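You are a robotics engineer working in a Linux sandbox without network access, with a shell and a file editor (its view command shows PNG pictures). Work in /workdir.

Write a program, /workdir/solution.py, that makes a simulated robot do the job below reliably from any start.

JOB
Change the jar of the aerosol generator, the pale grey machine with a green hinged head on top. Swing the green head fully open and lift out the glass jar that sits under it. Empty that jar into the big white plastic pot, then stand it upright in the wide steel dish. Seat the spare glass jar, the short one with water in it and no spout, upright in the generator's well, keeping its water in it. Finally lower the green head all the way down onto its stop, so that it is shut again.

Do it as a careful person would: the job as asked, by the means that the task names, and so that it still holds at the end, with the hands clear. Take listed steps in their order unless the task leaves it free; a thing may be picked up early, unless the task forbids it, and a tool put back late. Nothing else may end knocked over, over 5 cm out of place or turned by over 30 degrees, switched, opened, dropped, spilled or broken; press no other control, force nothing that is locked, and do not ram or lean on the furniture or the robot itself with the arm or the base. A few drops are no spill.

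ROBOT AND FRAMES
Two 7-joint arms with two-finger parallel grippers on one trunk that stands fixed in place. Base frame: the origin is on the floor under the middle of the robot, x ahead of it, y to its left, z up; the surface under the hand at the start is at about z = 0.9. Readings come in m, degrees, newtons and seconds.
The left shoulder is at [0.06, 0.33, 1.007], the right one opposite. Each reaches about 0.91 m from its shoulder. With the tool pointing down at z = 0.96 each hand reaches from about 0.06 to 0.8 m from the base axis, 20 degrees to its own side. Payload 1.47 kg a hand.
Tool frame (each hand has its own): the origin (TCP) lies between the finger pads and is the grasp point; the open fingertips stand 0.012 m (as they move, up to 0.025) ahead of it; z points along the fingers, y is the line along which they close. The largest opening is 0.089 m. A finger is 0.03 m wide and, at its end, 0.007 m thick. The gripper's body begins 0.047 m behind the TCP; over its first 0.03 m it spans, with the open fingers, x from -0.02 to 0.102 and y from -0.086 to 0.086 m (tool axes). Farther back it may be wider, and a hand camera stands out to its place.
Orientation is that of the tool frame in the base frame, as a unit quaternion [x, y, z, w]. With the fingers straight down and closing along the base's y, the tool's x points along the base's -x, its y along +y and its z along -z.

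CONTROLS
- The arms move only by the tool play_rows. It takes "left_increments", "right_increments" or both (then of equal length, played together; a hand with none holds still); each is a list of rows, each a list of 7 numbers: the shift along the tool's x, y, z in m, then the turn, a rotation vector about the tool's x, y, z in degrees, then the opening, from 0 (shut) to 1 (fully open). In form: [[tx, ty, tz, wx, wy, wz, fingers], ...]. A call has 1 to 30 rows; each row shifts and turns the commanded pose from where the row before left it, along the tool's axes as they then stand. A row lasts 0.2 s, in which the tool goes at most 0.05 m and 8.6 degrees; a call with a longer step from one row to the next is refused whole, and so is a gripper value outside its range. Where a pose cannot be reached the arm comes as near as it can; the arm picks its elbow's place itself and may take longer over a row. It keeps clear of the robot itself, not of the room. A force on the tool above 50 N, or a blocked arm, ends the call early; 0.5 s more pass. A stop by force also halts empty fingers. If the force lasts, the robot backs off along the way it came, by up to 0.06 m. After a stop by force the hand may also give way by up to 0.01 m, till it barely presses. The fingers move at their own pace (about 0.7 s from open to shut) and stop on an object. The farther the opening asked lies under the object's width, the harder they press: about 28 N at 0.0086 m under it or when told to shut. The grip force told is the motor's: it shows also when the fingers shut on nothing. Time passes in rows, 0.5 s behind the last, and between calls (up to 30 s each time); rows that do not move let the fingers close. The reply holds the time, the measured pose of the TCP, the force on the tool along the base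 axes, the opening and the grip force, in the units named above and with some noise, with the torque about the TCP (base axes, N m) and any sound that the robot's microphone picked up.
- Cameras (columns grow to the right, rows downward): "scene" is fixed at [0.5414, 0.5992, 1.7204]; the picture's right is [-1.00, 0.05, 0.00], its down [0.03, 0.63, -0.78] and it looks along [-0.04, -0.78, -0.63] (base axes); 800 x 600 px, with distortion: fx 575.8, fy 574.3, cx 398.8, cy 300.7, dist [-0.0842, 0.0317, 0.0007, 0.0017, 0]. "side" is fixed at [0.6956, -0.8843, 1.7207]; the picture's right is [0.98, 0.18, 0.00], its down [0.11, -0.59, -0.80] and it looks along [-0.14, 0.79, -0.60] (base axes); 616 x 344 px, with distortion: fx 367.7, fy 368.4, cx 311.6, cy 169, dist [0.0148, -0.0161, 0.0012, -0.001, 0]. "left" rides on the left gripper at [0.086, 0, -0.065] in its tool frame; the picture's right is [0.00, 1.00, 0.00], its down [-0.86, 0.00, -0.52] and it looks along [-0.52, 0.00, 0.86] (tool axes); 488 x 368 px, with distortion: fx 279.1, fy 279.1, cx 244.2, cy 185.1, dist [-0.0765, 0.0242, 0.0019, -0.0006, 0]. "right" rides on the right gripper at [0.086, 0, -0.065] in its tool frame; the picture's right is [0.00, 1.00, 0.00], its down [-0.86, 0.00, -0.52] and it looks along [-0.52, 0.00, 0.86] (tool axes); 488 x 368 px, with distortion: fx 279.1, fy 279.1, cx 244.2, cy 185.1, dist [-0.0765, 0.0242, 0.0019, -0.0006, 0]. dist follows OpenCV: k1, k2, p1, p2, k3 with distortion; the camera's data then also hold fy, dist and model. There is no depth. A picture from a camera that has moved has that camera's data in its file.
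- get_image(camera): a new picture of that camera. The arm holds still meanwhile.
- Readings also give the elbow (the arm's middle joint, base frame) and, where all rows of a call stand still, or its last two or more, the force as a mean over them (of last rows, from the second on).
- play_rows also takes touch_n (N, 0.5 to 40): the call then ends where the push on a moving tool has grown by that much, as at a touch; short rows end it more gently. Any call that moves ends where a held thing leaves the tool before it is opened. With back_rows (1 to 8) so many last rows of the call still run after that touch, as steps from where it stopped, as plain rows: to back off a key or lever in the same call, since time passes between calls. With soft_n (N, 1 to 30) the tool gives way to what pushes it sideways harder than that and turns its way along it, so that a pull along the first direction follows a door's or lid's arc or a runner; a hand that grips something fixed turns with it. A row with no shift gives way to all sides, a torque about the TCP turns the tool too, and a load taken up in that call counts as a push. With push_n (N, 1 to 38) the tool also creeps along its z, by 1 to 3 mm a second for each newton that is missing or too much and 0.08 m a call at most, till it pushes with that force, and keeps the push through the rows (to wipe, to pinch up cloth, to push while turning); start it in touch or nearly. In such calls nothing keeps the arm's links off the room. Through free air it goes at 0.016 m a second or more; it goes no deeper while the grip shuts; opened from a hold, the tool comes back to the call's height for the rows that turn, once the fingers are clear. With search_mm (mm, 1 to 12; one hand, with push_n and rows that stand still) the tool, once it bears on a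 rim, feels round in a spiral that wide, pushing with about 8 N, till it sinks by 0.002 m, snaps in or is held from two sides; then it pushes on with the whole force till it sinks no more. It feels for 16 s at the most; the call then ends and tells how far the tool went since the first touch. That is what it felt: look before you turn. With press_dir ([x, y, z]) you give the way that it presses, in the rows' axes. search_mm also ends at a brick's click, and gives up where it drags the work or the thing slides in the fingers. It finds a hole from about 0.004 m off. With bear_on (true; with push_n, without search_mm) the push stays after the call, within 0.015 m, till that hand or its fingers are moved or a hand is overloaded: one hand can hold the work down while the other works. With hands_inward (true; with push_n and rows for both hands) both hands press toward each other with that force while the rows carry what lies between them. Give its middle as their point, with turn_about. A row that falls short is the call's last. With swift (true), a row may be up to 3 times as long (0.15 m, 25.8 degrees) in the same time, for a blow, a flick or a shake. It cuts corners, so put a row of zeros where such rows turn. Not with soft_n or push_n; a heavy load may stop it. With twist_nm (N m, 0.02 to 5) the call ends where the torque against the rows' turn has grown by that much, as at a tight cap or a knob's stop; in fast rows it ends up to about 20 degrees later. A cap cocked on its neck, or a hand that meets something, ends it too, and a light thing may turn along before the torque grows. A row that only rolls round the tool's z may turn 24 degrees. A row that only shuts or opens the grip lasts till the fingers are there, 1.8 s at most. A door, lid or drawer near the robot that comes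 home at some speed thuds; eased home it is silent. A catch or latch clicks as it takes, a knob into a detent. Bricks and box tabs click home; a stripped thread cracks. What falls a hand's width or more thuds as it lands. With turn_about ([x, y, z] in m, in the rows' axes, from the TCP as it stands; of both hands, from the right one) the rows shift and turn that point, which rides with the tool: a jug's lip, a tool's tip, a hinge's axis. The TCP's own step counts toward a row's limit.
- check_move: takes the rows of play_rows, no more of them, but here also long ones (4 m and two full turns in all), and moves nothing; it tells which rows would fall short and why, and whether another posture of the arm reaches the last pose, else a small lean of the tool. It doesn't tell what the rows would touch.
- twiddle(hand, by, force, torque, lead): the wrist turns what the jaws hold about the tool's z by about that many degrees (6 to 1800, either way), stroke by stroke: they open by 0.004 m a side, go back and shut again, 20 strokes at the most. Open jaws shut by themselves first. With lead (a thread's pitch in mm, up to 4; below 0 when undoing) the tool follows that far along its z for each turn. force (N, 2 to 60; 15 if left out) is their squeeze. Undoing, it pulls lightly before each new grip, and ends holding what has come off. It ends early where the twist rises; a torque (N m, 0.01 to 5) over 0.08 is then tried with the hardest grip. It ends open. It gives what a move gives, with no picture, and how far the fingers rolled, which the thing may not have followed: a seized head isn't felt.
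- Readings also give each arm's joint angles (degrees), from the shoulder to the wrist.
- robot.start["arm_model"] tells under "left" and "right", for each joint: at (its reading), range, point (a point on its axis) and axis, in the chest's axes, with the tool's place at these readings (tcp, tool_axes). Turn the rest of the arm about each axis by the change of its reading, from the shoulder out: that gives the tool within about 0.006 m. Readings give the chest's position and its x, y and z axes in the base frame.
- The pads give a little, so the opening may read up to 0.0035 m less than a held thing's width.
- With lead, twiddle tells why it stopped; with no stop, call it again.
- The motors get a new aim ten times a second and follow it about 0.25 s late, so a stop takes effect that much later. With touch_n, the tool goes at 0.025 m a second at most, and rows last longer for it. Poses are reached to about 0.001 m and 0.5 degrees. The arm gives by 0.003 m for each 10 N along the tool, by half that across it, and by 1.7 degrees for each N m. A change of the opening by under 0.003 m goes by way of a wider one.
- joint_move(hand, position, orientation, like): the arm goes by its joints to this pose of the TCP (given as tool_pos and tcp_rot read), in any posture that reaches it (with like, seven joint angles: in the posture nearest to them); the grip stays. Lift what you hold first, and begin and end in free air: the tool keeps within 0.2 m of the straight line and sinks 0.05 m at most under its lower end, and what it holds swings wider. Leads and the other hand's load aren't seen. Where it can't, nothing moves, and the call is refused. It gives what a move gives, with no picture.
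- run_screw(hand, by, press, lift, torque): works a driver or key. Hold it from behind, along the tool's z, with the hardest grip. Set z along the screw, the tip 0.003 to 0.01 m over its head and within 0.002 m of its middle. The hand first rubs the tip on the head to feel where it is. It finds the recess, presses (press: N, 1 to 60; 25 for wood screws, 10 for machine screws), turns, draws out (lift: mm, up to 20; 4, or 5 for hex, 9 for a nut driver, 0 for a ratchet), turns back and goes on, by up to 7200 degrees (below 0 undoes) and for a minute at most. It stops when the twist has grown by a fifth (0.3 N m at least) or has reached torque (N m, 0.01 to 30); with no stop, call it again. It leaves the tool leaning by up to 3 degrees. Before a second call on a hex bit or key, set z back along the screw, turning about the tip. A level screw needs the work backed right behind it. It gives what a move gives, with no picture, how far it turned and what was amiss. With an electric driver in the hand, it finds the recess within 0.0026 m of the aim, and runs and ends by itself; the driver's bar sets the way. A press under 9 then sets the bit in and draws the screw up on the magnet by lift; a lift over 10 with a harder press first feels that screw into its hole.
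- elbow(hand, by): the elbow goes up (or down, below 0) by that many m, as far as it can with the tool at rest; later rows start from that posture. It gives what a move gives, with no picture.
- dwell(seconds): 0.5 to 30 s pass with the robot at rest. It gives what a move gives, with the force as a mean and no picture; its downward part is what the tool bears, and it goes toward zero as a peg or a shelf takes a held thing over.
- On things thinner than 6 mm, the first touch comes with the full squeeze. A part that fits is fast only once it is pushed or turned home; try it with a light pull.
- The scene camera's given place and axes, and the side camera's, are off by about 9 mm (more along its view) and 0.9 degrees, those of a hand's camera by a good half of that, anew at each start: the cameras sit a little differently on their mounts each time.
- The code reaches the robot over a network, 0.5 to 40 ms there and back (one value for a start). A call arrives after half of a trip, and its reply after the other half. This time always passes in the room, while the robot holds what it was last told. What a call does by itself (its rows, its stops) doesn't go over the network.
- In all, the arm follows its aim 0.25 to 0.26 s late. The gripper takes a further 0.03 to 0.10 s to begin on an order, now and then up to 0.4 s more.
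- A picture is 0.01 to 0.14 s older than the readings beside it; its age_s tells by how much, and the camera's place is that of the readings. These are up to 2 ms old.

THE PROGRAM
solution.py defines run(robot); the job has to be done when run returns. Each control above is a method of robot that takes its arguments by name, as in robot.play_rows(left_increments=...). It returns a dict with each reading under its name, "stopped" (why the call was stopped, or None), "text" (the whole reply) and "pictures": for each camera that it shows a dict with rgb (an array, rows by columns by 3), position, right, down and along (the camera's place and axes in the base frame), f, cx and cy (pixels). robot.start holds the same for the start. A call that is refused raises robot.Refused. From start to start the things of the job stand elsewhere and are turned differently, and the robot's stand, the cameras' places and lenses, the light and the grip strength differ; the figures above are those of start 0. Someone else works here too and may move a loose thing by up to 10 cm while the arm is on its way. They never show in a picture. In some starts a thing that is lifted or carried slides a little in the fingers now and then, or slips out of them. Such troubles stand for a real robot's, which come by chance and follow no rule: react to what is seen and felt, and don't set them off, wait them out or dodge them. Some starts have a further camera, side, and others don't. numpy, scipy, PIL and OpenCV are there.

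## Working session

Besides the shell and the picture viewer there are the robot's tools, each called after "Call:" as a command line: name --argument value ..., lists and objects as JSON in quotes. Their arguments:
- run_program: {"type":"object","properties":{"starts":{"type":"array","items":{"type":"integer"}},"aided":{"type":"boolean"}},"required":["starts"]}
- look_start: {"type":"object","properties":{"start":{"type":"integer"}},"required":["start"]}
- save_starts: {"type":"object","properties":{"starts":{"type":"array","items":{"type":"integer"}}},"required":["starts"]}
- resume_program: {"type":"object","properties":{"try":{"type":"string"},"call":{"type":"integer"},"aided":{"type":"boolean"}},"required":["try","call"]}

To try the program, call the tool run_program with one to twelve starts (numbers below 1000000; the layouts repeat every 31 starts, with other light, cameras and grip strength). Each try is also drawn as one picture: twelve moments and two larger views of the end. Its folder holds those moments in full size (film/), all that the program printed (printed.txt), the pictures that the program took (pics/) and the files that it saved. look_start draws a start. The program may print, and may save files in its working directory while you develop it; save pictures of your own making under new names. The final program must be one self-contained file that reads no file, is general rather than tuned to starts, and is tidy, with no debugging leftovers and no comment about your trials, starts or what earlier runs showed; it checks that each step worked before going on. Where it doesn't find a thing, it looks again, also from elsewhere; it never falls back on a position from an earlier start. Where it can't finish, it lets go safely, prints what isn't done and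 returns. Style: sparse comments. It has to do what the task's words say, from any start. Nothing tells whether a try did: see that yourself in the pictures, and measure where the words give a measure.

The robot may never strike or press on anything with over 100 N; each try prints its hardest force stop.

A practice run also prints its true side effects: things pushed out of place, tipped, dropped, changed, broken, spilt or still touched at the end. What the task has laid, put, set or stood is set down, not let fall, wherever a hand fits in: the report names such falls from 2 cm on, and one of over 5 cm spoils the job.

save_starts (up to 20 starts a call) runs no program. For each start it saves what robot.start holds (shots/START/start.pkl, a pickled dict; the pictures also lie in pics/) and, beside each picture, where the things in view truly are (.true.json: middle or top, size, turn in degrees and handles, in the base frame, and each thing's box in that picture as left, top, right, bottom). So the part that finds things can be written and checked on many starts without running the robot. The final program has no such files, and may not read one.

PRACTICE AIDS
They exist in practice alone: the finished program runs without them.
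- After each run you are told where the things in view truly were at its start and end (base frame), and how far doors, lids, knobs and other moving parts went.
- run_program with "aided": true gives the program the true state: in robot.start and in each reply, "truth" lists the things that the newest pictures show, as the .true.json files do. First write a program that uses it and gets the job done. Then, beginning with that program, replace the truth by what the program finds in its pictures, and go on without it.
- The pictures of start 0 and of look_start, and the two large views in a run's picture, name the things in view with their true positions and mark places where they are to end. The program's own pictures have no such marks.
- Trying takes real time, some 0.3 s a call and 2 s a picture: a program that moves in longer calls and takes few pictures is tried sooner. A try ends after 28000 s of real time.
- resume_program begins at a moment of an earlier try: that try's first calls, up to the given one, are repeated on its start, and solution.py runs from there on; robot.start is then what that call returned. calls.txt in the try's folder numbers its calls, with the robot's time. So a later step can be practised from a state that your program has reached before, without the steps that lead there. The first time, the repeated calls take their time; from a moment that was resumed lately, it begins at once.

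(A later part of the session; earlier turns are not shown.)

```bash
cd /workdir; cat src/a_core.py
```

```text
"""Changes the jar of the aerosol generator."""
import cv2
import numpy as np
from scipy import ndimage
from scipy.optimize import least_squares
from scipy.spatial.transform import Rotation

TABLE = 0.9
UP = np.array([0.0, 0.0, 1.0])
SIDES = ("left", "right")

JAR_R, JAR_H = 0.034, 0.079
POT_R, POT_H = 0.061, 0.13
DISH_R, DISH_H, DISH_FLOOR = 0.074, 0.042, 0.014
OLD, SPARE, POT, DISH = "old jar", "spare jar", "pot", "dish"
SIZES = {OLD: (JAR_R, JAR_H), SPARE: (JAR_R, JAR_H), POT: (POT_R, POT_H), DISH: (DISH_R, DISH_H)}

# The generator's frame: origin in the middle of the well's floor, x toward the hinge.
WELL_H = 0.1
RING_R, RING_H = 0.045, 0.016
PIVOT = np.array([0.089, 0.0, 0.09])
PINCH = np.array([-0.064, 0.0, 0.094])
TAB_WIDTH = 0.036
HEAD_OPEN = 100.0

MAX_OPENING = 0.0886
GRIP_HEIGHT = 0.046
CARRY_Z = 1.075


class Failure(Exception):
    pass


class Slipped(Exception):
    pass


# ---------------------------------------------------------------- geometry

def vec(x, y, z):
    return np.stack(np.broadcast_arrays(x, y, z), -1).astype(float)


def heading(azimuth):
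    a = np.radians(azimuth)
    return vec(np.cos(a), np.sin(a), 0.0)


def turn(axis, degrees):
    return Rotation.from_rotvec(np.asarray(axis) * np.radians(degrees)[..., None]).as_matrix()


def apply(rot, v):
    return (rot @ np.asarray(v)[..., None])[..., 0]


def facing(azimuth, pitch):
    """Tool axes with the fingers closing level and the camera on top; pitch is downward."""
    a, p = np.radians(azimuth), np.radians(pitch)
    x = vec(np.sin(p) * np.cos(a), np.sin(p) * np.sin(a), np.cos(p))
    z = vec(np.cos(p) * np.cos(a), np.cos(p) * np.sin(a), -np.sin(p))
    return np.stack([x, np.cross(z, x), z], -1)


def rotvec(rot):
    return Rotation.from_matrix(rot).as_rotvec()


def wrap(degrees):
    return (np.asarray(degrees) + 180.0) % 360.0 - 180.0


def tip_ahead(opening):
    """How far the fingertips stand ahead of the TCP; they swing on 55 mm links."""
    return np.sqrt(0.055 ** 2 - (0.0355 - (MAX_OPENING - opening) / 2) ** 2) - 0.030


def line(a, b):
    """The straight path between two poses, as a function on 0..1."""
    spin = rotvec(np.swapaxes(a[1], -1, -2) @ b[1])
    return lambda t: (a[0] + (b[0] - a[0]) * t, a[1] @ Rotation.from_rotvec(spin * t).as_matrix())


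def steps_for(path, step, degrees):
    poses = [path(t) for t in np.linspace(0, 1, 7)]
    most = 0.0
    for (p0, r0), (p1, r1) in zip(poses, poses[1:]):
        angle = np.linalg.norm(rotvec(np.swapaxes(r0, -1, -2) @ r1), axis=-1).max()
        most = max(most, np.linalg.norm(p1 - p0, axis=-1).max() / step, np.degrees(angle) / degrees)
    return max(1, int(np.ceil(6 * most)))


def above(foot, azimuth=0.0, back=0.0):
    return foot * [1, 1, 0] + UP * CARRY_Z - heading(azimuth) * back


def pour_foot(pot, azimuth, aside):
    return pot + UP * (POT_H + 0.025) - heading(azimuth + aside) * (JAR_R + 0.012)


class Generator:
    def __init__(self, well, yaw, angle=0.0):
        self.well, self.yaw, self.angle = np.array(well, float), float(yaw), float(angle)
        self.axes = turn(UP, self.yaw)

    def door(self, azimuth):
        """Where a jar's foot passes on its way into or out of the well."""
        return above(self.well, self.yaw + wrap(azimuth - self.yaw) / 2, 0.12)

    def point(self, local):
        return self.well + np.asarray(local) @ self.axes.T

    def head_point(self, local, angle):
        return self.point(PIVOT + (np.asarray(local) - PIVOT) @ turn([0, 1, 0], angle).T)

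    def view_pose(self, angle):
        t = angle / HEAD_OPEN
        return self.point([-0.14 + 0.11 * t, 0, 0.17 + 0.065 * t]), facing(self.yaw, 24.0 - 21.0 * t)

    def pinch_pose(self, angle, back=0.0, tilt=12.0):
        """The fingertips on the tab's edges; the tab swivels between them as the head swings."""
        rot = facing(self.yaw, tilt * (1 - angle / HEAD_OPEN) - 5.0 * angle / HEAD_OPEN)
        depth = 0.004 - 0.001 * angle / HEAD_OPEN
        return self.head_point(PINCH, angle) + rot @ [0.009, 0, depth - tip_ahead(TAB_WIDTH) - back], rot

    def swing(self, start, end):
        return lambda t: self.pinch_pose(start + (end - start) * t)

    def press_pose(self, stop, gap):
        """Shut fingertips `gap` off the head where it lies on a stop, on the side that pushes it there."""
        if stop == HEAD_OPEN:
            rot, edge = facing(self.yaw, -5.0), self.head_point([-0.042, 0, 0.085 - gap], stop)
        else:
            rot, edge = facing(self.yaw, 25.0), self.head_point([-0.06, 0, 0.098 + gap], stop)
        return edge + rot @ [0.015, 0, -tip_ahead(0.0)], rot


class Grasp:
    """A jar in the fingers: the tool's pitch with the jar upright, and the TCP from the jar's foot."""

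    def __init__(self, pitch, ahead=-0.003, height=GRIP_HEIGHT):
        self.pitch, self.ahead, self.height = pitch, ahead, height

    def pose(self, foot, azimuth, back=0.0):
        rot = facing(azimuth, self.pitch)
        return foot + heading(azimuth) * self.ahead + UP * self.height - rot[..., 2] * back, rot

    def carry(self, foot0, azimuth0, foot1, azimuth1):
        return lambda t: self.pose(foot0 + (foot1 - foot0) * t, azimuth0 + wrap(azimuth1 - azimuth0) * t)

    def pouring(self, pot, azimuth, aside, tilt):
        """The jar tipped about its lip over the pot, `aside` degrees off the way the hand points."""
        way = heading(azimuth + aside)
        lip = pot + UP * (POT_H + max(JAR_H * np.cos(np.radians(tilt)) + 0.025, 0.05)) - way * 0.012
        p, rot = self.pose(lip - UP * JAR_H - way * JAR_R, azimuth)
        tip = turn(np.cross(UP, way), tilt)
        return lip + apply(tip, p - lip), tip @ rot


# ---------------------------------------------------------------- arm model and planning

# Balls round the links: link, middle from the shoulder with all joints at zero, radius. Offsets count both ways.
LINK_BALLS = np.array([[link, x, s * y, z, r] for link, x, y, z, r in (
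    (0, 0, 0, -0.2, 0.06), (0, 0, 0, -0.1, 0.056), (1, 0, 0, 0, 0.062),
    (2, 0, 0.06, 0, 0.058), (2, 0, 0.07, 0.06, 0.05), (2, 0, 0.035, 0.125, 0.058), (2, 0, 0, 0.19, 0.056),
    (3, 0.02, 0, 0.25, 0.06), (3, 0.052, 0, 0.293, 0.058),
    (4, 0.052, 0.06, 0.293, 0.052), (4, 0.03, 0.065, 0.35, 0.048), (4, -0.01, 0.03, 0.41, 0.055),
    (4, -0.025, 0, 0.45, 0.052),
    (5, -0.025, 0, 0.52, 0.05), (5, -0.025, 0.04, 0.58, 0.042), (5, -0.025, 0.04, 0.635, 0.047),
    (6, -0.025, 0, 0.635, 0.05), (6, -0.065, 0, 0.635, 0.046), (6, -0.101, 0, 0.625, 0.046),
    (6, -0.101, 0, 0.68, 0.045)) for s in ((1, -1) if y else (1,))])
# Balls round the hand in the tool frame.
HAND_BALLS = np.array(
    [[0, 0, -0.16, 0.047], [0.092, 0, -0.076, 0.02], [0.06, 0, -0.105, 0.016], [-0.044, 0, -0.102, 0.022]]
    + [[0, s * y, z, r] for s in (1, -1) for y, z, r in (
        (0.02, -0.108, 0.038), (0.064, -0.062, 0.022), (0.026, -0.068, 0.021),
        (0.056, -0.03, 0.016), (0.046, -0.002, 0.014))])
MAST_BALLS = np.array([[-0.08, 0, z, 0.04] for z in np.arange(0.8, 1.5, 0.06)] + [[-0.07, 0, 1.56, 0.12]])


class Arm:
    """Kinematics for many postures at once (rows of q, in radians)."""

    def __init__(self, start, side):
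        model = start["arm_model"][side]
        chest_axes = np.array(start["chest axes"]).T
        chest = np.array(start["chest position"])
        self.zero = np.radians(model["at"])
        self.low, self.high = np.radians(model["range"]).T
        self.points = np.array(model["point"]) @ chest_axes.T + chest
        axes = np.array(model["axis"]) @ chest_axes.T
        self.axes = axes / np.linalg.norm(axes, axis=1)[:, None]
        self.cross = np.array([np.cross(np.eye(3), a) for a in self.axes])
        self.tcp = chest_axes @ model["tcp"] + chest
        self.tool = Rotation.from_matrix(chest_axes @ np.array(model["tool_axes"]).T).as_matrix()
        self.shoulder = self.points[1]
        self.link = np.r_[LINK_BALLS[:, 0].astype(int), [7] * len(HAND_BALLS)]
        self.radii = np.r_[LINK_BALLS[:, 4], HAND_BALLS[:, 3]]
        rots, shifts = self.frames(np.zeros((1, 7)))
        links = LINK_BALLS[:, 0].astype(int)
        middles = LINK_BALLS[:, 1:4] + self.shoulder - shifts[0, links]
        self.middles = np.r_[apply(np.swapaxes(rots[0, links], 1, 2), middles),
                             self.tcp + HAND_BALLS[:, :3] @ self.tool.T]

    def frames(self, q):
        rots, shifts = [np.broadcast_to(np.eye(3), (len(q), 3, 3))], [np.zeros((len(q), 3))]
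        for i, k in enumerate(self.cross):
            a = (q[:, i] - self.zero[i])[:, None, None]
            rots.append(rots[-1] @ (np.eye(3) + np.sin(a) * k + (1 - np.cos(a)) * (k @ k)))
            shifts.append(shifts[-1] + (rots[-2] - rots[-1]) @ self.points[i])
        return np.stack(rots, 1), np.stack(shifts, 1)

    def pose(self, q):
        rots, shifts = self.frames(q)
        return rots[:, 7] @ self.tcp + shifts[:, 7], rots[:, 7] @ self.tool

    def balls(self, q):
        rots, shifts = self.frames(q)
        return np.einsum("nbij,bj->nbi", rots[:, self.link], self.middles) + shifts[:, self.link]

    def rates(self, q):
        """The tool's pose, how each joint moves it, and how each joint lifts the elbow."""
        rots, shifts = self.frames(q)
        p = rots[:, 7] @ self.tcp + shifts[:, 7]
        axes = np.einsum("nbij,bj->nbi", rots[:, :7], self.axes)
        points = np.einsum("nbij,bj->nbi", rots[:, :7], self.points) + shifts[:, :7]
        lift = np.cross(axes, points[:, 3:4] - points)[..., 2] * (np.arange(7) < 3)
        return (p, rots[:, 7] @ self.tool), np.concatenate([np.cross(axes, p[:, None] - points), axes], 2), lift

    @staticmethod
    def least_change(rates, motion):
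        square = np.swapaxes(rates, 1, 2) @ rates + 1e-5 * np.eye(6)
        return (rates @ np.linalg.solve(square, motion[..., None]))[..., 0]

    def toward(self, q, pose, rounds=2):
        """Least-change steps to a pose, as the robot takes them; gives the postures and their misses."""
        for k in range(rounds + 1):
            (p, rot), rates, _ = self.rates(q)
            error = np.c_[pose[0] - p, rotvec(pose[1] @ np.swapaxes(rot, 1, 2))]
            if k == rounds:
                return q, np.linalg.norm(error * [1, 1, 1, 0.2, 0.2, 0.2], axis=1)
            dq = self.least_change(rates, error)
            q = np.clip(q + dq / np.maximum(1.0, np.abs(dq).max(1, keepdims=True) / 0.6), self.low, self.high)

    def raising(self, q):
        """The postures on the elbow's way up, with the tool at rest; it stops just short of the top."""
        pose, postures, heights = self.pose(q), [], []
        for _ in range(11):
            rots, shifts = self.frames(q)
            postures.append(q)
            heights.append(rots[:, 3, 2] @ self.points[3] + shifts[:, 3, 2])
            _, rates, lift = self.rates(q)
            way = lift - self.least_change(rates, np.einsum("nj,njk->nk", lift, rates))
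            q = self.toward(q + 0.25 * way / (np.linalg.norm(way, axis=1, keepdims=True) + 1e-9), pose, 1)[0]
        left = np.max(heights, 0) - heights
        last = np.argmax(left < 0.0035, 0) * (left[0] > 0.005)
        return [np.array(postures)[last * k // 3, np.arange(len(q))] for k in (1, 2, 3)]


def box_distance(points, low, high):
    d = np.maximum(np.asarray(low) - points, points - np.asarray(high))
    return np.linalg.norm(np.maximum(d, 0), axis=-1) + np.minimum(d.max(-1), 0)


class Room:
    """What the arms have to keep clear of."""
    CELL = 0.01
    CORNER = np.array([0.1, -0.9, TABLE])
    SHAPE = (90, 180, 45)

    def __init__(self):
        self.generator = None
        self.feet = {}
        self.clutter = None

    def distance(self, points, ignore=()):
        d = box_distance(points, [0.14, -2, 0], [2, 2, TABLE])
        if self.clutter is None:
            d = np.minimum(d, box_distance(points, [0.22, -2, 0], [2, 2, TABLE + 0.15]))
            d = np.minimum(d, 0.68 - points[..., 0])
        else:
            cells = (points - self.CORNER) / self.CELL - 0.5
            outside = np.linalg.norm(cells - np.clip(cells, 0, np.array(self.SHAPE) - 1), axis=-1) * self.CELL
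            field = ndimage.map_coordinates(self.clutter, np.moveaxis(cells, -1, 0), order=1, mode="nearest")
            d = np.minimum(d, field + outside)
        if self.generator is None:
            return np.minimum(d, 0.45 - points[..., 0] + np.maximum(0.35 - np.abs(points[..., 1]), 0))
        local = (points - self.generator.well) @ self.generator.axes
        boxes = [([-0.09, -0.09, -0.1], [0.115, 0.09, 0.0]),  # body
                 ([0.055, -0.05, 0.0], [0.115, 0.05, 0.11]),  # hinge post
                 ([0.045, -2, 0.37], [1, 2, 1]),  # shelf
                 ([0.2, -2, -1], [1, 2, 1]),  # wall
                 ([-0.28, 0.7, -1], [1, 2, 1])]  # tall apparatus at the bench's far end
        for low, high in boxes:
            d = np.minimum(d, box_distance(local, low, high))
        if "head" not in ignore:
            local = PIVOT + (local - PIVOT) @ turn([0, 1, 0], self.generator.angle)
            d = np.minimum(d, box_distance(local, [-0.078, -0.042, 0.08], [0.095, 0.042, 0.125]))
            d = np.minimum(d, box_distance(local, [0.011, -0.005, 0.014], [0.021, 0.005, 0.08]))  # dip tube
        for name, foot in self.feet.items():
            if name not in ignore:
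                radius, height = SIZES[name]
                side = np.linalg.norm(points[..., :2] - foot[:2], axis=-1) - radius
                top = points[..., 2] - foot[2] - height
                d = np.minimum(d, np.hypot(np.maximum(side, 0), np.maximum(top, 0))
                               + np.minimum(np.maximum(side, top), 0))
        return d


class Plans:
    """Candidate ways of doing a move, each followed through the arm model and given a cost."""
    TOO_COSTLY = 8.0

    def __init__(self, arm, room, others, q, **choices):
        self.arm, self.room, self.others = arm, room, others
        self.q = q
        self.choices = choices
        self.worst = np.zeros((len(q), 4))
        self.extra = np.zeros(len(q))

    def __getitem__(self, name):
        return self.choices[name]

    def cost(self):
        return ((self.worst ** 2) @ [4.0, 2.0, 2.0, 1.0] + self.extra
                + self.TOO_COSTLY * (self.worst[:, :3].max(1) >= 1))

    def select(self, index):
        self.q, self.worst, self.extra = self.q[index], self.worst[index], self.extra[index]
        self.choices = {name: values[index] for name, values in self.choices.items()}

    def keep(self, count):
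        self.select(np.argsort(self.cost())[:count])

    def branch(self, count):
        self.select(np.arange(count) % len(self.q))
        return count

    def best(self):
        cost = self.cost()
        k = int(np.argmin(cost))
        return dict({name: values[k] for name, values in self.choices.items()}, cost=cost[k], worst=self.worst[k], q=self.q[k])

    def crowding(self, q, ignore=(), loaded=False):
        """Nearness to the room, to the robot itself and to the joints' ends; 1 means touching."""
        arm = self.arm
        balls, radii, link = arm.balls(q), arm.radii, arm.link
        if loaded:
            balls = np.concatenate([balls, balls[:, [-1, -6]].mean(1, keepdims=True)], 1)
            radii, link = np.r_[radii, 0.05], np.r_[link, 7]
        moving = link >= 2
        moving[len(arm.link):] = loaded == "clear"
        gaps = self.room.distance(balls[:, moving], ignore) - radii[moving]
        room = (1 - gaps / np.where(link[moving] == 7, 0.02, 0.045)).max(1)

        def gap(a, ra, b, rb):
            square = (a ** 2).sum(-1)[..., None] + (b ** 2).sum(-1)[..., None, :] - 2 * a @ np.swapaxes(b, -1, -2)
            return (np.sqrt(np.maximum(square, 0)) - ra[:, None] - rb).min((1, 2))

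        own = np.minimum(gap(balls[:, link >= 5], radii[link >= 5], balls[:, link <= 2], radii[link <= 2]),
                         gap(balls[:, link == 7], radii[link == 7], balls[:, link == 3], radii[link == 3]))
        own = np.minimum(own, gap(balls[:, link >= 3], radii[link >= 3], self.others[:, :3], self.others[:, 3]) - 0.022)
        wrist = gap(balls[:, link == 7][:, 1:], radii[link == 7][1:], balls[:, link == 5], radii[link == 5])
        ends = np.degrees(np.minimum(q - arm.low, arm.high - q)).min(1)
        return np.c_[room, np.maximum(1 - (own - 0.01) / 0.05, 1 - wrist / 0.03), 1 - (ends - 3) / 22].clip(0)

    def check(self, allowed=0.0, **context):
        crowding = self.crowding(self.q, **context)
        self.worst[:, :3] = np.maximum(self.worst[:, :3], np.where(crowding > allowed, crowding, 0))

    def raise_elbow(self, **context):
        start = self.q
        for self.q in self.arm.raising(start):
            self.check(**context)
        self.extra += 0.03 * np.linalg.norm(self.q - start, axis=1)

    def follow(self, path, stride=1.0, leaving=False, **context):
        """With `leaving`, nearness that is there already isn't counted while it fades."""
        allowed = self.crowding(self.q[:1], **context) + 0.02 if leaving else 0.0
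        count = steps_for(path, 0.03 * stride, 7.0 * stride)
        last = path(0.0)
        for t in np.linspace(0, 1, count + 1)[1:]:
            pose = path(t)
            q, miss = self.arm.toward(self.q, pose)
            if np.mean(miss > 0.001) > 0.2:
                q, miss = self.arm.toward(q, pose, 3)
            moved = np.linalg.norm(q - self.q, axis=1)
            size = (np.linalg.norm(pose[0] - last[0], axis=-1) / 0.2 + 0.02
                    + np.linalg.norm(rotvec(np.swapaxes(last[1], -1, -2) @ pose[1]), axis=-1))
            self.q, last = q, pose
            self.extra += 0.015 * moved + np.where(miss > 0.002, self.TOO_COSTLY, 0)
            self.worst[:, 3] = np.maximum(self.worst[:, 3], (moved / size - 2.5) / 5)
            self.check(allowed * (t < 1), **context)
```

```bash
cd /workdir; cat src/c_hand.py src/d_plan.py
```

```text
# ---------------------------------------------------------------- one hand

class Hand:
    PARKED = np.radians([-70.0, -25.0, 0.0, 85.0, 0.0, 115.0, 0.0])

    def __init__(self, job, side):
        self.job, self.robot, self.side = job, job.robot, side
        self.arm = Arm(job.robot.start, side)
        self.fingers = 1.0
        self.aim = self.pose
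        self.parked = False
        self.grasp = None

    def read(self, name):
        return np.array(self.job.reading[f"{self.side}_{name}"], float)

    @property
    def pose(self):
        return self.read("tool_pos"), Rotation.from_quat(self.read("tcp_rot")).as_matrix()

    @property
    def q(self):
        return np.radians(self.read("joint angles"))

    @property
    def opening(self):
        return float(self.read("opening"))

    @property
    def azimuth(self):
        across = self.aim[1][:, 1]
        return float(np.degrees(np.arctan2(across[0], -across[1])))

    @property
    def foot(self):
        return self.aim[0] - self.grasp.pose(0.0, self.azimuth)[0]

    def balls(self, q=None):
        return np.c_[self.arm.balls((self.q if q is None else q)[None])[0], self.arm.radii]

    def shifted(self, shift):
        return self.aim[0] + shift, self.aim[1]

    def backed(self, distance):
        return self.shifted(-self.aim[1][:, 2] * distance)

    def call(self, control, **arguments):
        self.job.reading = control(**arguments)
        if self.grasp and self.opening < 2 * JAR_R - 0.007:
            self.grasp, self.aim = None, self.pose
            raise Slipped
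        return self.job.reading["stopped"]

    def rest(self, seconds=0.5):
        self.call(self.robot.dwell, seconds=seconds)

    def play(self, rows, **options):
        return self.call(self.robot.play_rows, **{self.side + "_increments": rows}, **options)

    def set_fingers(self, width):
        self.fingers = float(np.clip(width / MAX_OPENING, 0, 1))
        self.play([[0, 0, 0, 0, 0, 0, self.fingers]] * 3)

    def raise_elbow(self):
        if self.call(self.robot.elbow, hand=self.side, by=0.3):
            self.aim = self.pose

    def rows(self, path, step, degrees):
        count = steps_for(path, step, degrees)
        times = np.linspace(0, 1, count + 1)
        if count > 2:
            pace = np.r_[0.3, 0.7, np.ones(count - 1), 0.7, 0.3]
            times = np.r_[0, np.cumsum(pace)] / pace.sum()
        poses = [self.aim] + [path(t) for t in times[1:]]
        rows = []
        for a, b in zip(poses, poses[1:]):
            piece = line(a, b)
            parts = steps_for(piece, 0.049, 8.5)
            for k in range(parts):
                (p0, r0), (p1, r1) = piece(k / parts), piece((k + 1) / parts)
                row = [*(r0.T @ (p1 - p0)), *np.degrees(rotvec(r0.T @ r1)), self.fingers]
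                rows.append(([float(v) for v in row], (p1, r1)))
        return rows

    def move(self, path, step=0.03, degrees=6.0, touch=None):
        """Follows a path (or goes straight to a pose); tells whether it got to the end."""
        rows = self.rows(path if callable(path) else line(self.aim, path), step, degrees)
        options = {"touch_n": touch} if touch else {}
        for k in range(0, len(rows), 30):
            stopped = self.play([row for row, _ in rows[k:k + 30]], **options)
            self.aim = rows[k:k + 30][-1][1]
            p, rot = self.pose
            if (stopped or "out of reach" in self.job.reading["text"] or np.linalg.norm(p - self.aim[0]) > 0.012
                    or np.linalg.norm(rotvec(rot.T @ self.aim[1])) > 0.1):
                self.rest()
                self.aim = self.pose
                return False
        return True

    def must(self, path, **options):
        if not self.move(path, **options):
            raise Failure(f"the {self.side} arm was stopped on its way")

    def carrying(self, foot, azimuth=None):
        return self.grasp.carry(self.foot, self.azimuth, foot, self.azimuth if azimuth is None else azimuth)

    def travel(self, plan):
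        self.parked = False
        for name in ("via", "entry"):
            if not self.move((plan[name], plan[name + " axes"]), step=0.045, degrees=8.0):
                return False
            self.raise_elbow()
        return not plan["descent"] or self.move(self.shifted(-UP * plan["descent"]))


# ---------------------------------------------------------------- ways of doing each step

class Planner:
    POUR_TILT = 118.0
    STAND_OFF = 0.09

    def __init__(self, job):
        self.job, self.room, self.rng = job, job.room, job.rng

    def plans(self, hand, count, other_parked, **choices):
        other = self.job.other(hand)
        others = np.r_[other.balls(other.PARKED if other_parked and not other.parked else None), MAST_BALLS]
        choices = {name: np.broadcast_to(v, (count,) + np.shape(v)[1:]) for name, v in choices.items()}
        return Plans(hand.arm, self.room, others, np.tile(hand.q, (count, 1)), **choices)

    def travel(self, hand, goal, count, descent=0.0, other_parked=True, **choices):
        """Ways to the goal poses by a random waypoint, with the elbow raised there and over the goal."""
        entry = np.broadcast_to(goal[0] + UP * descent, (count, 3)), np.broadcast_to(goal[1], (count, 3, 3))
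        p, rot = line(hand.aim, entry)(0.5)
        noise = self.rng.normal(size=(count, 5)) * self.rng.uniform(0, 1, (count, 1))
        p[:, 2] = np.maximum(p[:, 2], self.rng.uniform(1.12, 1.3, count))
        via = (p + noise[:, :3] * [0.1, 0.12, 0.03],
               turn(UP, noise[:, 3] * 150) @ rot @ turn([0, 1, 0], noise[:, 4] * 35))
        plans = self.plans(hand, count, other_parked, descent=descent, **choices)
        plans.choices.update({"via": via[0], "via axes": via[1], "entry": entry[0], "entry axes": entry[1]})
        plans.follow(line(hand.aim, via), 1.8, leaving=True)
        plans.keep(count * 2 // 3)
        plans.raise_elbow()
        plans.follow(line((plans["via"], plans["via axes"]), (plans["entry"], plans["entry axes"])), 1.8)
        plans.keep(count // 3)
        plans.raise_elbow()
        entry = plans["entry"], plans["entry axes"]
        plans.follow(line(entry, (entry[0] - UP * descent, entry[1])))
        return plans

    def park(self, hand):
        plans = self.travel(hand, hand.arm.pose(hand.PARKED[None]), 240, other_parked=False)
        plans.extra += 0.3 * np.linalg.norm(plans.q - hand.PARKED, axis=1)
        return plans.best()

    def unwind(self, hand):
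        """A way to some free pose in which the joints are less wound up."""
        count = 450
        places = hand.arm.shoulder + self.rng.uniform([0.15, -0.2, 0.2], [0.35, 0.2, 0.35], (count, 3))
        axes = facing(self.rng.uniform(-180, 180, count), self.rng.uniform(20, 90, count))
        plans = self.travel(hand, (places, axes), count, other_parked=False)
        plans.extra += 0.5 * np.linalg.norm(plans.q - hand.PARKED, axis=1)
        return plans.best()

    def view(self, hand, pose):
        return self.travel(hand, pose, 240, other_parked=False).best()

    def head(self, stop, hand, chosen=None):
        gen = self.room.generator
        view, near = gen.view_pose(gen.angle), gen.pinch_pose(gen.angle, 0.05)
        plans = self.plans(hand, 1, False) if chosen else self.travel(hand, view, 300)
        for path in (line(view, near), line(near, gen.pinch_pose(gen.angle)), gen.swing(gen.angle, stop),
                     line(gen.pinch_pose(stop), gen.view_pose(stop))):
            plans.follow(path, ignore=("head",))
        return plans.best()

    def errand(self, name, hand, chosen=None):
        """Picking up a jar and all that is still to do with it; with `chosen`, by that grasp from close by."""
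        gen, foot = self.room.generator, self.room.feet[name]
        in_well = foot[2] > TABLE + WELL_H / 2
        if chosen:
            plans = self.plans(hand, 1, False, pick=chosen["pick"], pitch=chosen["pitch"])
            plans.follow(line(hand.aim, Grasp(chosen["pitch"]).pose(foot, chosen["pick"], 0.1)), leaving=True)
        else:
            count = 1200
            pick = gen.yaw + self.rng.uniform(-1, 1, count) * (38 if in_well else 160)
            pitch = self.rng.uniform(25, 36, count)
            plans = self.travel(hand, Grasp(pitch).pose(foot, pick, 0.1), count, 0.1, pick=pick, pitch=pitch)
        grasp = Grasp(plans["pitch"])
        plans.follow(line(grasp.pose(foot, plans["pick"], 0.1), grasp.pose(foot, plans["pick"])), ignore=(name,))
        plans.extra += 0.002 * (plans["pitch"] - 31) ** 2
        plans.keep(100)
        plans.choices.update(foot=np.tile(foot, (len(plans.q), 1)), azimuth=plans["pick"])
        self.carry(plans, foot + UP * 0.03, plans["pick"], name, low=True)
        self.carry(plans, gen.door(plans["pick"]) if in_well else above(foot), plans["pick"], name, low=True)
        plans.keep(50)
        return self.onward(plans, name)

    def holding(self, hand):
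        return self.plans(hand, 1, False, pitch=hand.grasp.pitch, foot=hand.foot[None], azimuth=hand.azimuth)

    def onward(self, plans, name):
        if name == SPARE:
            self.seat(plans)
        else:
            if not self.job.emptied:
                self.pour(plans, self.room.feet[POT])
            self.set_down(plans, self.room.feet[DISH] + UP * DISH_FLOOR, name)
        return plans.best()

    def carry(self, plans, foot, azimuth, *ignore, low=False):
        foot = np.broadcast_to(foot, plans["foot"].shape)
        path = Grasp(plans["pitch"]).carry(plans["foot"], plans["azimuth"], foot, azimuth)
        plans.follow(path, ignore=ignore, loaded=True if low else "clear")
        plans.choices.update(foot=foot, azimuth=azimuth)

    def pour(self, plans, pot):
        count = plans.branch(900)
        plans.choices.update(pour=plans["azimuth"] + self.rng.uniform(-150, 150, count),
                             aside=self.rng.uniform(-75, 75, count))
        self.carry(plans, above(pot, plans["pour"], self.STAND_OFF + JAR_R), plans["pour"], OLD)
        plans.keep(400)
        plans.raise_elbow(ignore=(OLD,), loaded=True)
        self.carry(plans, pour_foot(pot, plans["pour"], plans["aside"]), plans["pour"], OLD, low=True)
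        for a, b in ((0.0, self.POUR_TILT), (self.POUR_TILT, 0.0)):
            grasp = Grasp(plans["pitch"])
            plans.follow(lambda t: grasp.pouring(pot, plans["pour"], plans["aside"], a + (b - a) * t),
                         ignore=(OLD,), loaded=True)
            plans.keep(40)
        self.carry(plans, above(plans["foot"]), plans["pour"], OLD, low=True)

    def set_down(self, plans, place, name):
        count = plans.branch(560)
        plans.choices["down"] = plans["azimuth"] + self.rng.uniform(-170, 170, count)
        self.carry(plans, above(place, plans["down"], self.STAND_OFF), plans["down"], name)
        plans.keep(200)
        plans.raise_elbow(ignore=(name,), loaded=True)
        self.carry(plans, above(place), plans["down"], name)
        self.carry(plans, place, plans["down"], name, DISH, low=True)
        grasp = Grasp(plans["pitch"])
        left = grasp.pose(place, plans["down"], 0.1)
        plans.follow(line(grasp.pose(place, plans["down"]), left), ignore=(name, DISH))
        plans.follow(line(left, (left[0] + UP * 0.07, left[1])), ignore=(name, DISH))

    def seat(self, plans):
        gen = self.room.generator
        count = plans.branch(400)
        azimuth = plans.choices["seat"] = gen.yaw + self.rng.uniform(-40, 40, count)
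        self.carry(plans, gen.door(azimuth), azimuth, SPARE)
        plans.raise_elbow(ignore=(SPARE,), loaded=True)
        self.carry(plans, gen.well + UP * 0.03, azimuth, SPARE, low=True)
        self.carry(plans, gen.well, azimuth, SPARE, low=True)
        grasp = Grasp(plans["pitch"])
        plans.follow(line(grasp.pose(gen.well, azimuth), grasp.pose(gen.well, azimuth, 0.1)), ignore=(SPARE,))
```

```bash
cd /workdir; cat src/e_job.py dev_truth.py dev_wrap.py
```

```text
# ---------------------------------------------------------------- the job

class Job:
    TRIES = 4

    def __init__(self, robot):
        self.robot, self.reading = robot, robot.start
        self.rng = np.random.default_rng(0)
        self.room = Room()
        self.hands = [Hand(self, side) for side in SIDES]
        self.planner = Planner(self)
        self.emptied = False

    def other(self, hand):
        return self.hands[1 - self.hands.index(hand)]

    def go(self, hand, way):
        for _ in range(self.TRIES):
            plan = way(hand)
            if plan["cost"] < Plans.TOO_COSTLY and hand.travel(plan):
                return True
            plan = self.planner.unwind(hand)
            if plan["worst"][:3].max() < 1:
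                hand.travel(plan)
        return False

    def park(self, hand):
        if not (hand.parked or self.go(hand, self.planner.park)):
            raise Failure(f"no free way for the {hand.side} arm")
        hand.parked = True

    def reach(self, way):
        """Brings the better hand to where a step begins; gives it with its plan from there."""
        well = self.room.generator.well
        hands = [hand for hand in self.hands if np.linalg.norm((well - hand.arm.shoulder)[:2]) < 0.86]
        if not hands:
            raise Failure("the generator is out of reach")
        for _ in range(self.TRIES):
            plans = {hand: way(hand) for hand in hands}
            hand = min(hands, key=lambda h: plans[h]["cost"] + 0.3 * h.parked)
            self.park(self.other(hand))
            if plans[hand]["cost"] >= Plans.TOO_COSTLY:
                self.park(hand)
            elif hand.travel(plans[hand]):
                plan = way(hand, plans[hand])
                if plan["cost"] < min(plans[hand]["cost"] + 2.0, Plans.TOO_COSTLY):
                    return hand, plan
        raise Failure("no free way for either arm")

    def survey(self):
        self.room.generator = self.eyes.first_glance()
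        for hand in sorted(self.hands, key=lambda h: -abs(h.aim[0][1])):
            self.park(hand)
        self.eyes.take("scene")
        middle = self.room.generator.well[1]
        for hand in self.hands:
            sign = np.sign(hand.arm.shoulder[1])
            for x, y, azimuth, pitch in ((0.3, 0.42, 20, 50), (0.44, 0.24, -25, 62), (0.3, 0.05, 0, 36)):
                y = np.clip(middle + sign * y, hand.arm.shoulder[1] - 0.36, hand.arm.shoulder[1] + 0.36)
                pose = vec(x, y, 1.28), facing(sign * azimuth, pitch)
                if self.go(hand, lambda h: self.planner.view(h, pose)):
                    self.eyes.take(hand.side)
            self.park(hand)
        self.eyes.survey()

    def swing_head(self, stop):
        for _ in range(self.TRIES):
            hand, _ = self.reach(lambda *how: self.planner.head(stop, *how))
            gen = self.eyes.head(hand)
            if abs(gen.angle - stop) > 5 and self.pinch(hand):
                gen = self.room.generator
                near, end = np.clip(stop, 6.0, HEAD_OPEN - 6.0), np.clip(stop, 1.0, HEAD_OPEN - 1.5)
                if hand.move(gen.swing(gen.angle, near), step=0.015):
                    hand.move(gen.swing(near, end), step=0.003)
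                hand.set_fingers(TAB_WIDTH + 0.014)
                hand.must(hand.backed(0.04))
                gen.angle = stop
            pressed = abs(gen.angle - stop) <= 5 and self.press_home(hand, stop)
            hand.set_fingers(MAX_OPENING)
            hand.must(gen.view_pose(gen.angle))
            if abs(self.eyes.head(hand).angle - stop) < 3 and pressed:
                self.room.generator.angle = stop
                return
        raise Failure("the head didn't reach its stop")

    def pinch(self, hand):
        gen = self.room.generator
        hand.must(gen.pinch_pose(gen.angle, 0.05))
        gen = self.eyes.head(hand)
        hand.set_fingers(TAB_WIDTH + 0.02)
        hand.must(gen.pinch_pose(gen.angle, 0.025))
        hand.move(gen.pinch_pose(gen.angle), step=0.004, touch=8)
        if np.linalg.norm(hand.pose[0] - gen.pinch_pose(gen.angle)[0]) < 0.005:
            hand.set_fingers(TAB_WIDTH - 0.005)
            if hand.opening > TAB_WIDTH - 0.003:
                return True
            hand.set_fingers(TAB_WIDTH + 0.02)
        hand.must(hand.backed(0.04))
        return False

    def press_home(self, hand, stop):
        gen = self.room.generator
        hand.set_fingers(0.0)
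        if stop < HEAD_OPEN:
            hand.must(hand.shifted(UP * 0.03))
        hand.must(gen.press_pose(stop, 0.02))
        if hand.move(gen.press_pose(stop, 0.008), touch=5):
            hand.move(gen.press_pose(stop, -0.006), step=0.0007, touch=5)
        off = np.linalg.norm(hand.pose[0] - gen.press_pose(stop, 0.0)[0])
        hand.must(gen.press_pose(stop, 0.025))
        return off < 0.005

    def take(self, name):
        for _ in range(self.TRIES):
            hand, plan = self.reach(lambda *how: self.planner.errand(name, *how))
            if self.close_in(hand, name, plan):
                return hand
        raise Failure(f"the {name} couldn't be gripped")

    def close_in(self, hand, name, plan):
        grasp, azimuth = Grasp(plan["pitch"]), plan["pick"]
        for _ in range(2 * self.TRIES):
            foot = self.eyes.find(name, hand)
            p, rot = grasp.pose(foot, azimuth)
            off = rot.T @ (p - hand.aim[0])
            if np.hypot(off[0], off[1]) > 0.007:
                if off[2] < 0.09:
                    hand.must(hand.backed(min(0.1 - off[2], 0.06)))
                if self.planner.errand(name, hand, plan)["cost"] > min(plan["cost"] + 2.0, Plans.TOO_COSTLY):
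                    hand.must(hand.shifted(UP * 0.08))
                    return False
                hand.must(grasp.pose(foot, azimuth, 0.1))
            elif off[2] > 0.07:
                hand.must(grasp.pose(foot, azimuth, 0.05))
            elif not hand.move((p, rot), touch=5):
                hand.must(hand.backed(0.06))
            else:
                hand.set_fingers(2 * JAR_R - 0.013)
                if abs(hand.opening - 2 * JAR_R) < 0.004:
                    hand.grasp = grasp
                    return True
                hand.set_fingers(MAX_OPENING)
                hand.must(hand.backed(0.1))
        return False

    def lift(self, hand, name):
        gen, foot = self.room.generator, hand.foot
        self.eyes.held(hand, name)
        hand.must(hand.carrying(foot + UP * 0.03), step=0.01)
        hand.must(hand.carrying(gen.door(hand.azimuth) if foot[2] > TABLE + WELL_H / 2 else above(foot)))
        self.eyes.held(hand, name)

    def onward(self, hand, name):
        for _ in range(self.TRIES):
            plan = self.planner.onward(self.planner.holding(hand), name)
            if plan["cost"] < Plans.TOO_COSTLY:
                return plan
        raise Failure(f"no free way on with the {name}")

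    def still_there(self, name, hand):
        before = self.room.feet[name]
        return np.linalg.norm(self.eyes.find(name, hand) - before) < 0.025

    def empty(self, hand):
        feet = self.room.feet
        for _ in range(self.TRIES):
            plan = self.onward(hand, OLD)
            azimuth, aside = plan["pour"], plan["aside"]
            hand.must(hand.carrying(above(feet[POT], azimuth, Planner.STAND_OFF + JAR_R), azimuth))
            hand.raise_elbow()
            if not self.still_there(POT, hand):
                continue
            hand.must(hand.carrying(pour_foot(feet[POT], azimuth, aside)))
            if self.still_there(POT, hand):
                self.pour(hand, feet[POT], azimuth, aside)
                self.emptied = True
            hand.must(hand.carrying(above(hand.foot)))
            if self.emptied:
                self.eyes.held(hand, OLD)
                return
        raise Failure("the old jar couldn't be emptied")

    def pour(self, hand, pot, azimuth, aside):
        def tipping(a, b):
            return lambda t: hand.grasp.pouring(pot, azimuth, aside, a + (b - a) * t)

        hand.must(tipping(0, 45))
        hand.must(tipping(45, Planner.POUR_TILT), degrees=2.5)
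        hand.rest(3.0)
        hand.must(tipping(Planner.POUR_TILT, 0))

    def lower(self, hand, foot):
        """Lowers the jar till it stands; gives how far over the expected place that was."""
        hand.must(hand.carrying(foot + UP * 0.025))
        if hand.move(hand.carrying(foot - UP * 0.015), step=0.003, touch=4):
            return -np.inf
        return hand.foot[2] - foot[2]

    def let_go(self, hand, name):
        self.room.feet[name], hand.grasp = hand.foot, None
        hand.set_fingers(MAX_OPENING)
        hand.must(hand.backed(0.1))

    def stand_in_dish(self, hand):
        feet = self.room.feet
        for _ in range(self.TRIES):
            azimuth = self.onward(hand, OLD)["down"]
            hand.must(hand.carrying(above(feet[DISH], azimuth, Planner.STAND_OFF), azimuth))
            hand.raise_elbow()
            if not self.still_there(DISH, hand):
                continue
            hand.must(hand.carrying(above(feet[DISH])))
            hand.must(hand.carrying(feet[DISH] + UP * (DISH_H + 0.03)))
            if self.still_there(DISH, hand) and abs(self.lower(hand, feet[DISH] + UP * DISH_FLOOR)) < 0.012:
                self.let_go(hand, OLD)
                self.eyes.find(OLD, hand)
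                hand.must(hand.shifted(UP * 0.07))
                return
            hand.must(hand.carrying(above(hand.foot)))
        raise Failure("the old jar found no stand in the dish")

    def seat(self, hand):
        azimuth = self.onward(hand, SPARE)["seat"]
        hand.must(hand.carrying(self.room.generator.door(azimuth), azimuth))
        hand.raise_elbow()
        for _ in range(self.TRIES):
            self.eyes.held(hand, SPARE)
            well = self.room.generator.well
            hand.must(hand.carrying(well + UP * 0.03))
            self.eyes.held(hand, SPARE)
            if abs(self.lower(hand, well)) < 0.007:
                self.let_go(hand, SPARE)
                self.eyes.find(SPARE, hand)
                return
            hand.must(hand.carrying(well + UP * 0.03))
        raise Failure("the spare jar didn't go into the well")

    def handle(self, name):
        for _ in range(self.TRIES):
            hand = self.take(name)
            try:
                self.lift(hand, name)
                if name == SPARE:
                    return self.seat(hand)
                if not self.emptied:
                    self.empty(hand)
                return self.stand_in_dish(hand)
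            except Slipped:
                self.eyes.lost(hand, name)
                raise Failure(f"the {name} slipped out")

    def run(self):
        self.survey()
        self.swing_head(HEAD_OPEN)
        self.handle(OLD)
        self.handle(SPARE)
        self.swing_head(0.0)
        for hand in self.hands:
            self.park(hand)

import pickle,time,sys
np.set_printoptions(precision=4,suppress=True,linewidth=200)
NAMES={POT:'waste water pot',DISH:'steel parts dish',SPARE:'spare jar',OLD:'generator jar'}
def true_clutter(W):
    g=np.stack(np.meshgrid(*[np.arange(n) for n in Room.SHAPE],indexing='ij'),-1)*Room.CELL+Room.CORNER+Room.CELL/2-W*[1,1,0]
    occ=np.zeros(Room.SHAPE,bool)
    for x,y,r,z in[(-.205,.29,.038,.995),(-.185,.4,.03,.96),(-.225,.505,.03,.925),(-.065,.28,.042,1.045),(.045,.37,.055,1.17),(-.125,-.15,.025,.98),(-.21,-.47,.06,1),(-.19,-.565,.06,1),(-.185,-.38,.06,1),(.13,.12,.04,1.12),(.1,.25,.03,1.15)]:
        occ|=(np.hypot(g[...,0]-x,g[...,1]-y)<r)&(g[...,2]<z)
    occ|=box_distance(g,[-.06,-.42,0],[.12,-.21,1.03])<0
    occ|=box_distance(g,[-.08,.47,0],[.2,.7,1.25])<0
    return (ndimage.distance_transform_edt(~occ)*Room.CELL-Room.CELL/2).astype(np.float32)
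class Eyes:
    def __init__(s,job): s.job=job;s.room=job.room;s.upd=job.robot.upd;s.T=job.robot.T
    def take(s,cam): s.job.robot.get_image(camera=cam)
    def first_glance(s): return Generator(s.T['well of the generator']['top'],0)
    def foot(s,n):
        t=s.T[NAMES[n]];return np.array(t['centre'][:2]+[round(t['foot_top_z'][0],3) if 'jar' in n else TABLE])
    def survey(s):
        s.room.clutter=true_clutter(s.room.generator.well)
        for n in NAMES: s.room.feet[n]=s.foot(n)
    def head(s,h):
        s.take(h.side);s.room.generator.angle=s.T['generator head']['now'];return s.room.generator
    def find(s,n,h):
        s.take(h.side);s.room.feet[n]=s.foot(n);return s.room.feet[n]
    def held(s,h,n):
        s.take(h.side);t=s.T[NAMES[n]];p=h.pose[0];d=p-np.array(t['centre']);g=h.grasp
        o=g.ahead,g.height;g.ahead=float(d@heading(h.azimuth));g.height=float(d[2]+JAR_H/2)
        if np.hypot(o[0]-g.ahead,o[1]-g.height)>.0025 or t['tilt']>2: print('  held',n,'ahead %.1f height %.1f'%(g.ahead*1e3,g.height*1e3),'tilt',t['tilt'],'op',h.opening,'call',s.job.robot.n)
    def lost(s,h,n):
        s.take(h.side);s.take('scene');print('LOST',s.T[NAMES[n]])

import pickle,time,sys
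np.set_printoptions(precision=4,suppress=True,linewidth=200)
def stack():
    f=sys._getframe(2);n=[]
    while f:
        if f.f_code.co_name not in('run','<lambda>','call','play','must','<module>','_run_code','_run_module_code','run_path','_run_module_as_main','w','f'): n.append(f.f_code.co_name)
        f=f.f_back
    return '.'.join(n[::-1])
class Spy:
    def __init__(s,r):
        s.r=r;s.start=r.start;s.Refused=r.Refused;s.T={};s.log=[];s.last=r.start;s.job=None;s.n=0;s.upd(r.start)
        s.log.append(dict(tag='start',start={k:v for k,v in r.start.items()},truth=dict(s.T)))
    def upd(s,r):
        for t in r.get('truth',[]):
            o=s.T.get(t['name'])
            held=s.job and any(h.grasp for h in s.job.hands) and 'jar' in t['name']
            if o and 'centre' in t and t['name'] not in('generator head','memory card') and not held and np.linalg.norm(np.subtract(t['centre'],o['centre']))>.004 and not('jar' in t['name'] and o.get('held')):
                print('!! MOVED',t['name'],o['centre'],t['centre'],t.get('tilt'),'t',s.last['time_s'],'call',s.n)
            s.T[t['name']]=dict(t,held=bool(held))
    def get_image(s,camera):
        r=s.r.get_image(camera=camera);s.n+=1;s.upd(r);g=[h.grasp for h in s.job.hands if h.grasp]
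        s.log.append(dict(tag=stack(),n=s.n,cam=camera,pic=r['pictures'][camera],truth=dict(s.T),seen=[t['name'] for t in r.get('truth',[])],reading={k:v for k,v in s.last.items() if k not in('pictures','truth','arm_model')},grasp=g and dict(vars(g[0])),
            feet=dict(s.job.room.feet),gen=s.job.room.generator and dict(vars(s.job.room.generator))))
        return r
    def __getattr__(s,name):
        def f(**k):
            r=getattr(s.r,name)(**k);s.n+=1
            if 'time_s' in r: s.last=r
            s.upd(r)
            extra=[l for l in r['text'].split('\n') if l and not l.startswith(('left_','right_','time_s','chest','left joints','right joints')) and l!=r['stopped'] and not(name=='elbow' and 'out of reach' in l)]
            if (r['stopped'] and 'as much as was asked' not in r['stopped']) or [e for e in extra if 'as much as was' not in e]:
                side='left' if 'left_increments' in k or k.get('hand')=='left' else 'right';st=r['stopped'] or ''
                print(' *',s.n,stack(),'t',r['time_s'],side[0],r[side+'_tool_pos'],'op',r[side+'_opening'],'TOUCH' if 'as much as was asked' in st else st,[e for e in extra if 'as much as was' not in e])
            return r
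        return f
def spy_method(cls,name,show):
    o=getattr(cls,name)
    def w(self,*a,**k):
        r=o(self,*a,**k);show(self,r,*a);return r
    setattr(cls,name,w)
def pl(b): return '%.1f %s %s'%(b['cost'],b['worst'].round(1).tolist(),' '.join('%s%d'%(k[:3],b[k]) for k in('pitch','pick','pour','aside','down','seat') if k in b))
spy_method(Job,'reach',lambda j,r,*a:r[1]['cost']>.6 and print('reach',j.robot.n,r[0].side,pl(r[1])))
spy_method(Job,'onward',lambda j,r,*a:r['cost']>1 and print('onward',j.robot.n,pl(r)))
spy_method(Job,'pinch',lambda j,r,h:(not r or abs(h.read('ft_force')).max()>4) and print('  pinch',r,h.opening,h.read('ft_force')))
spy_method(Job,'press_home',lambda j,r,h,st:r or print('  press',r))
spy_method(Job,'lower',lambda j,r,*a:abs(r)>.002 and print('  lower %.1f mm'%(r*1000)))
spy_method(Planner,'unwind',lambda j,r,*a:print('  UNWIND',pl(r)))
def run(robot):
    s=Spy(robot);s.job=j=Job(s);t=time.process_time()
    try: j.run()
    except Failure as e: print('FAILURE',e)
    finally: pickle.dump(s.log,open('log.pkl','wb'));print('cpu %.0f'%(time.process_time()-t),'pics',len(s.log))
```

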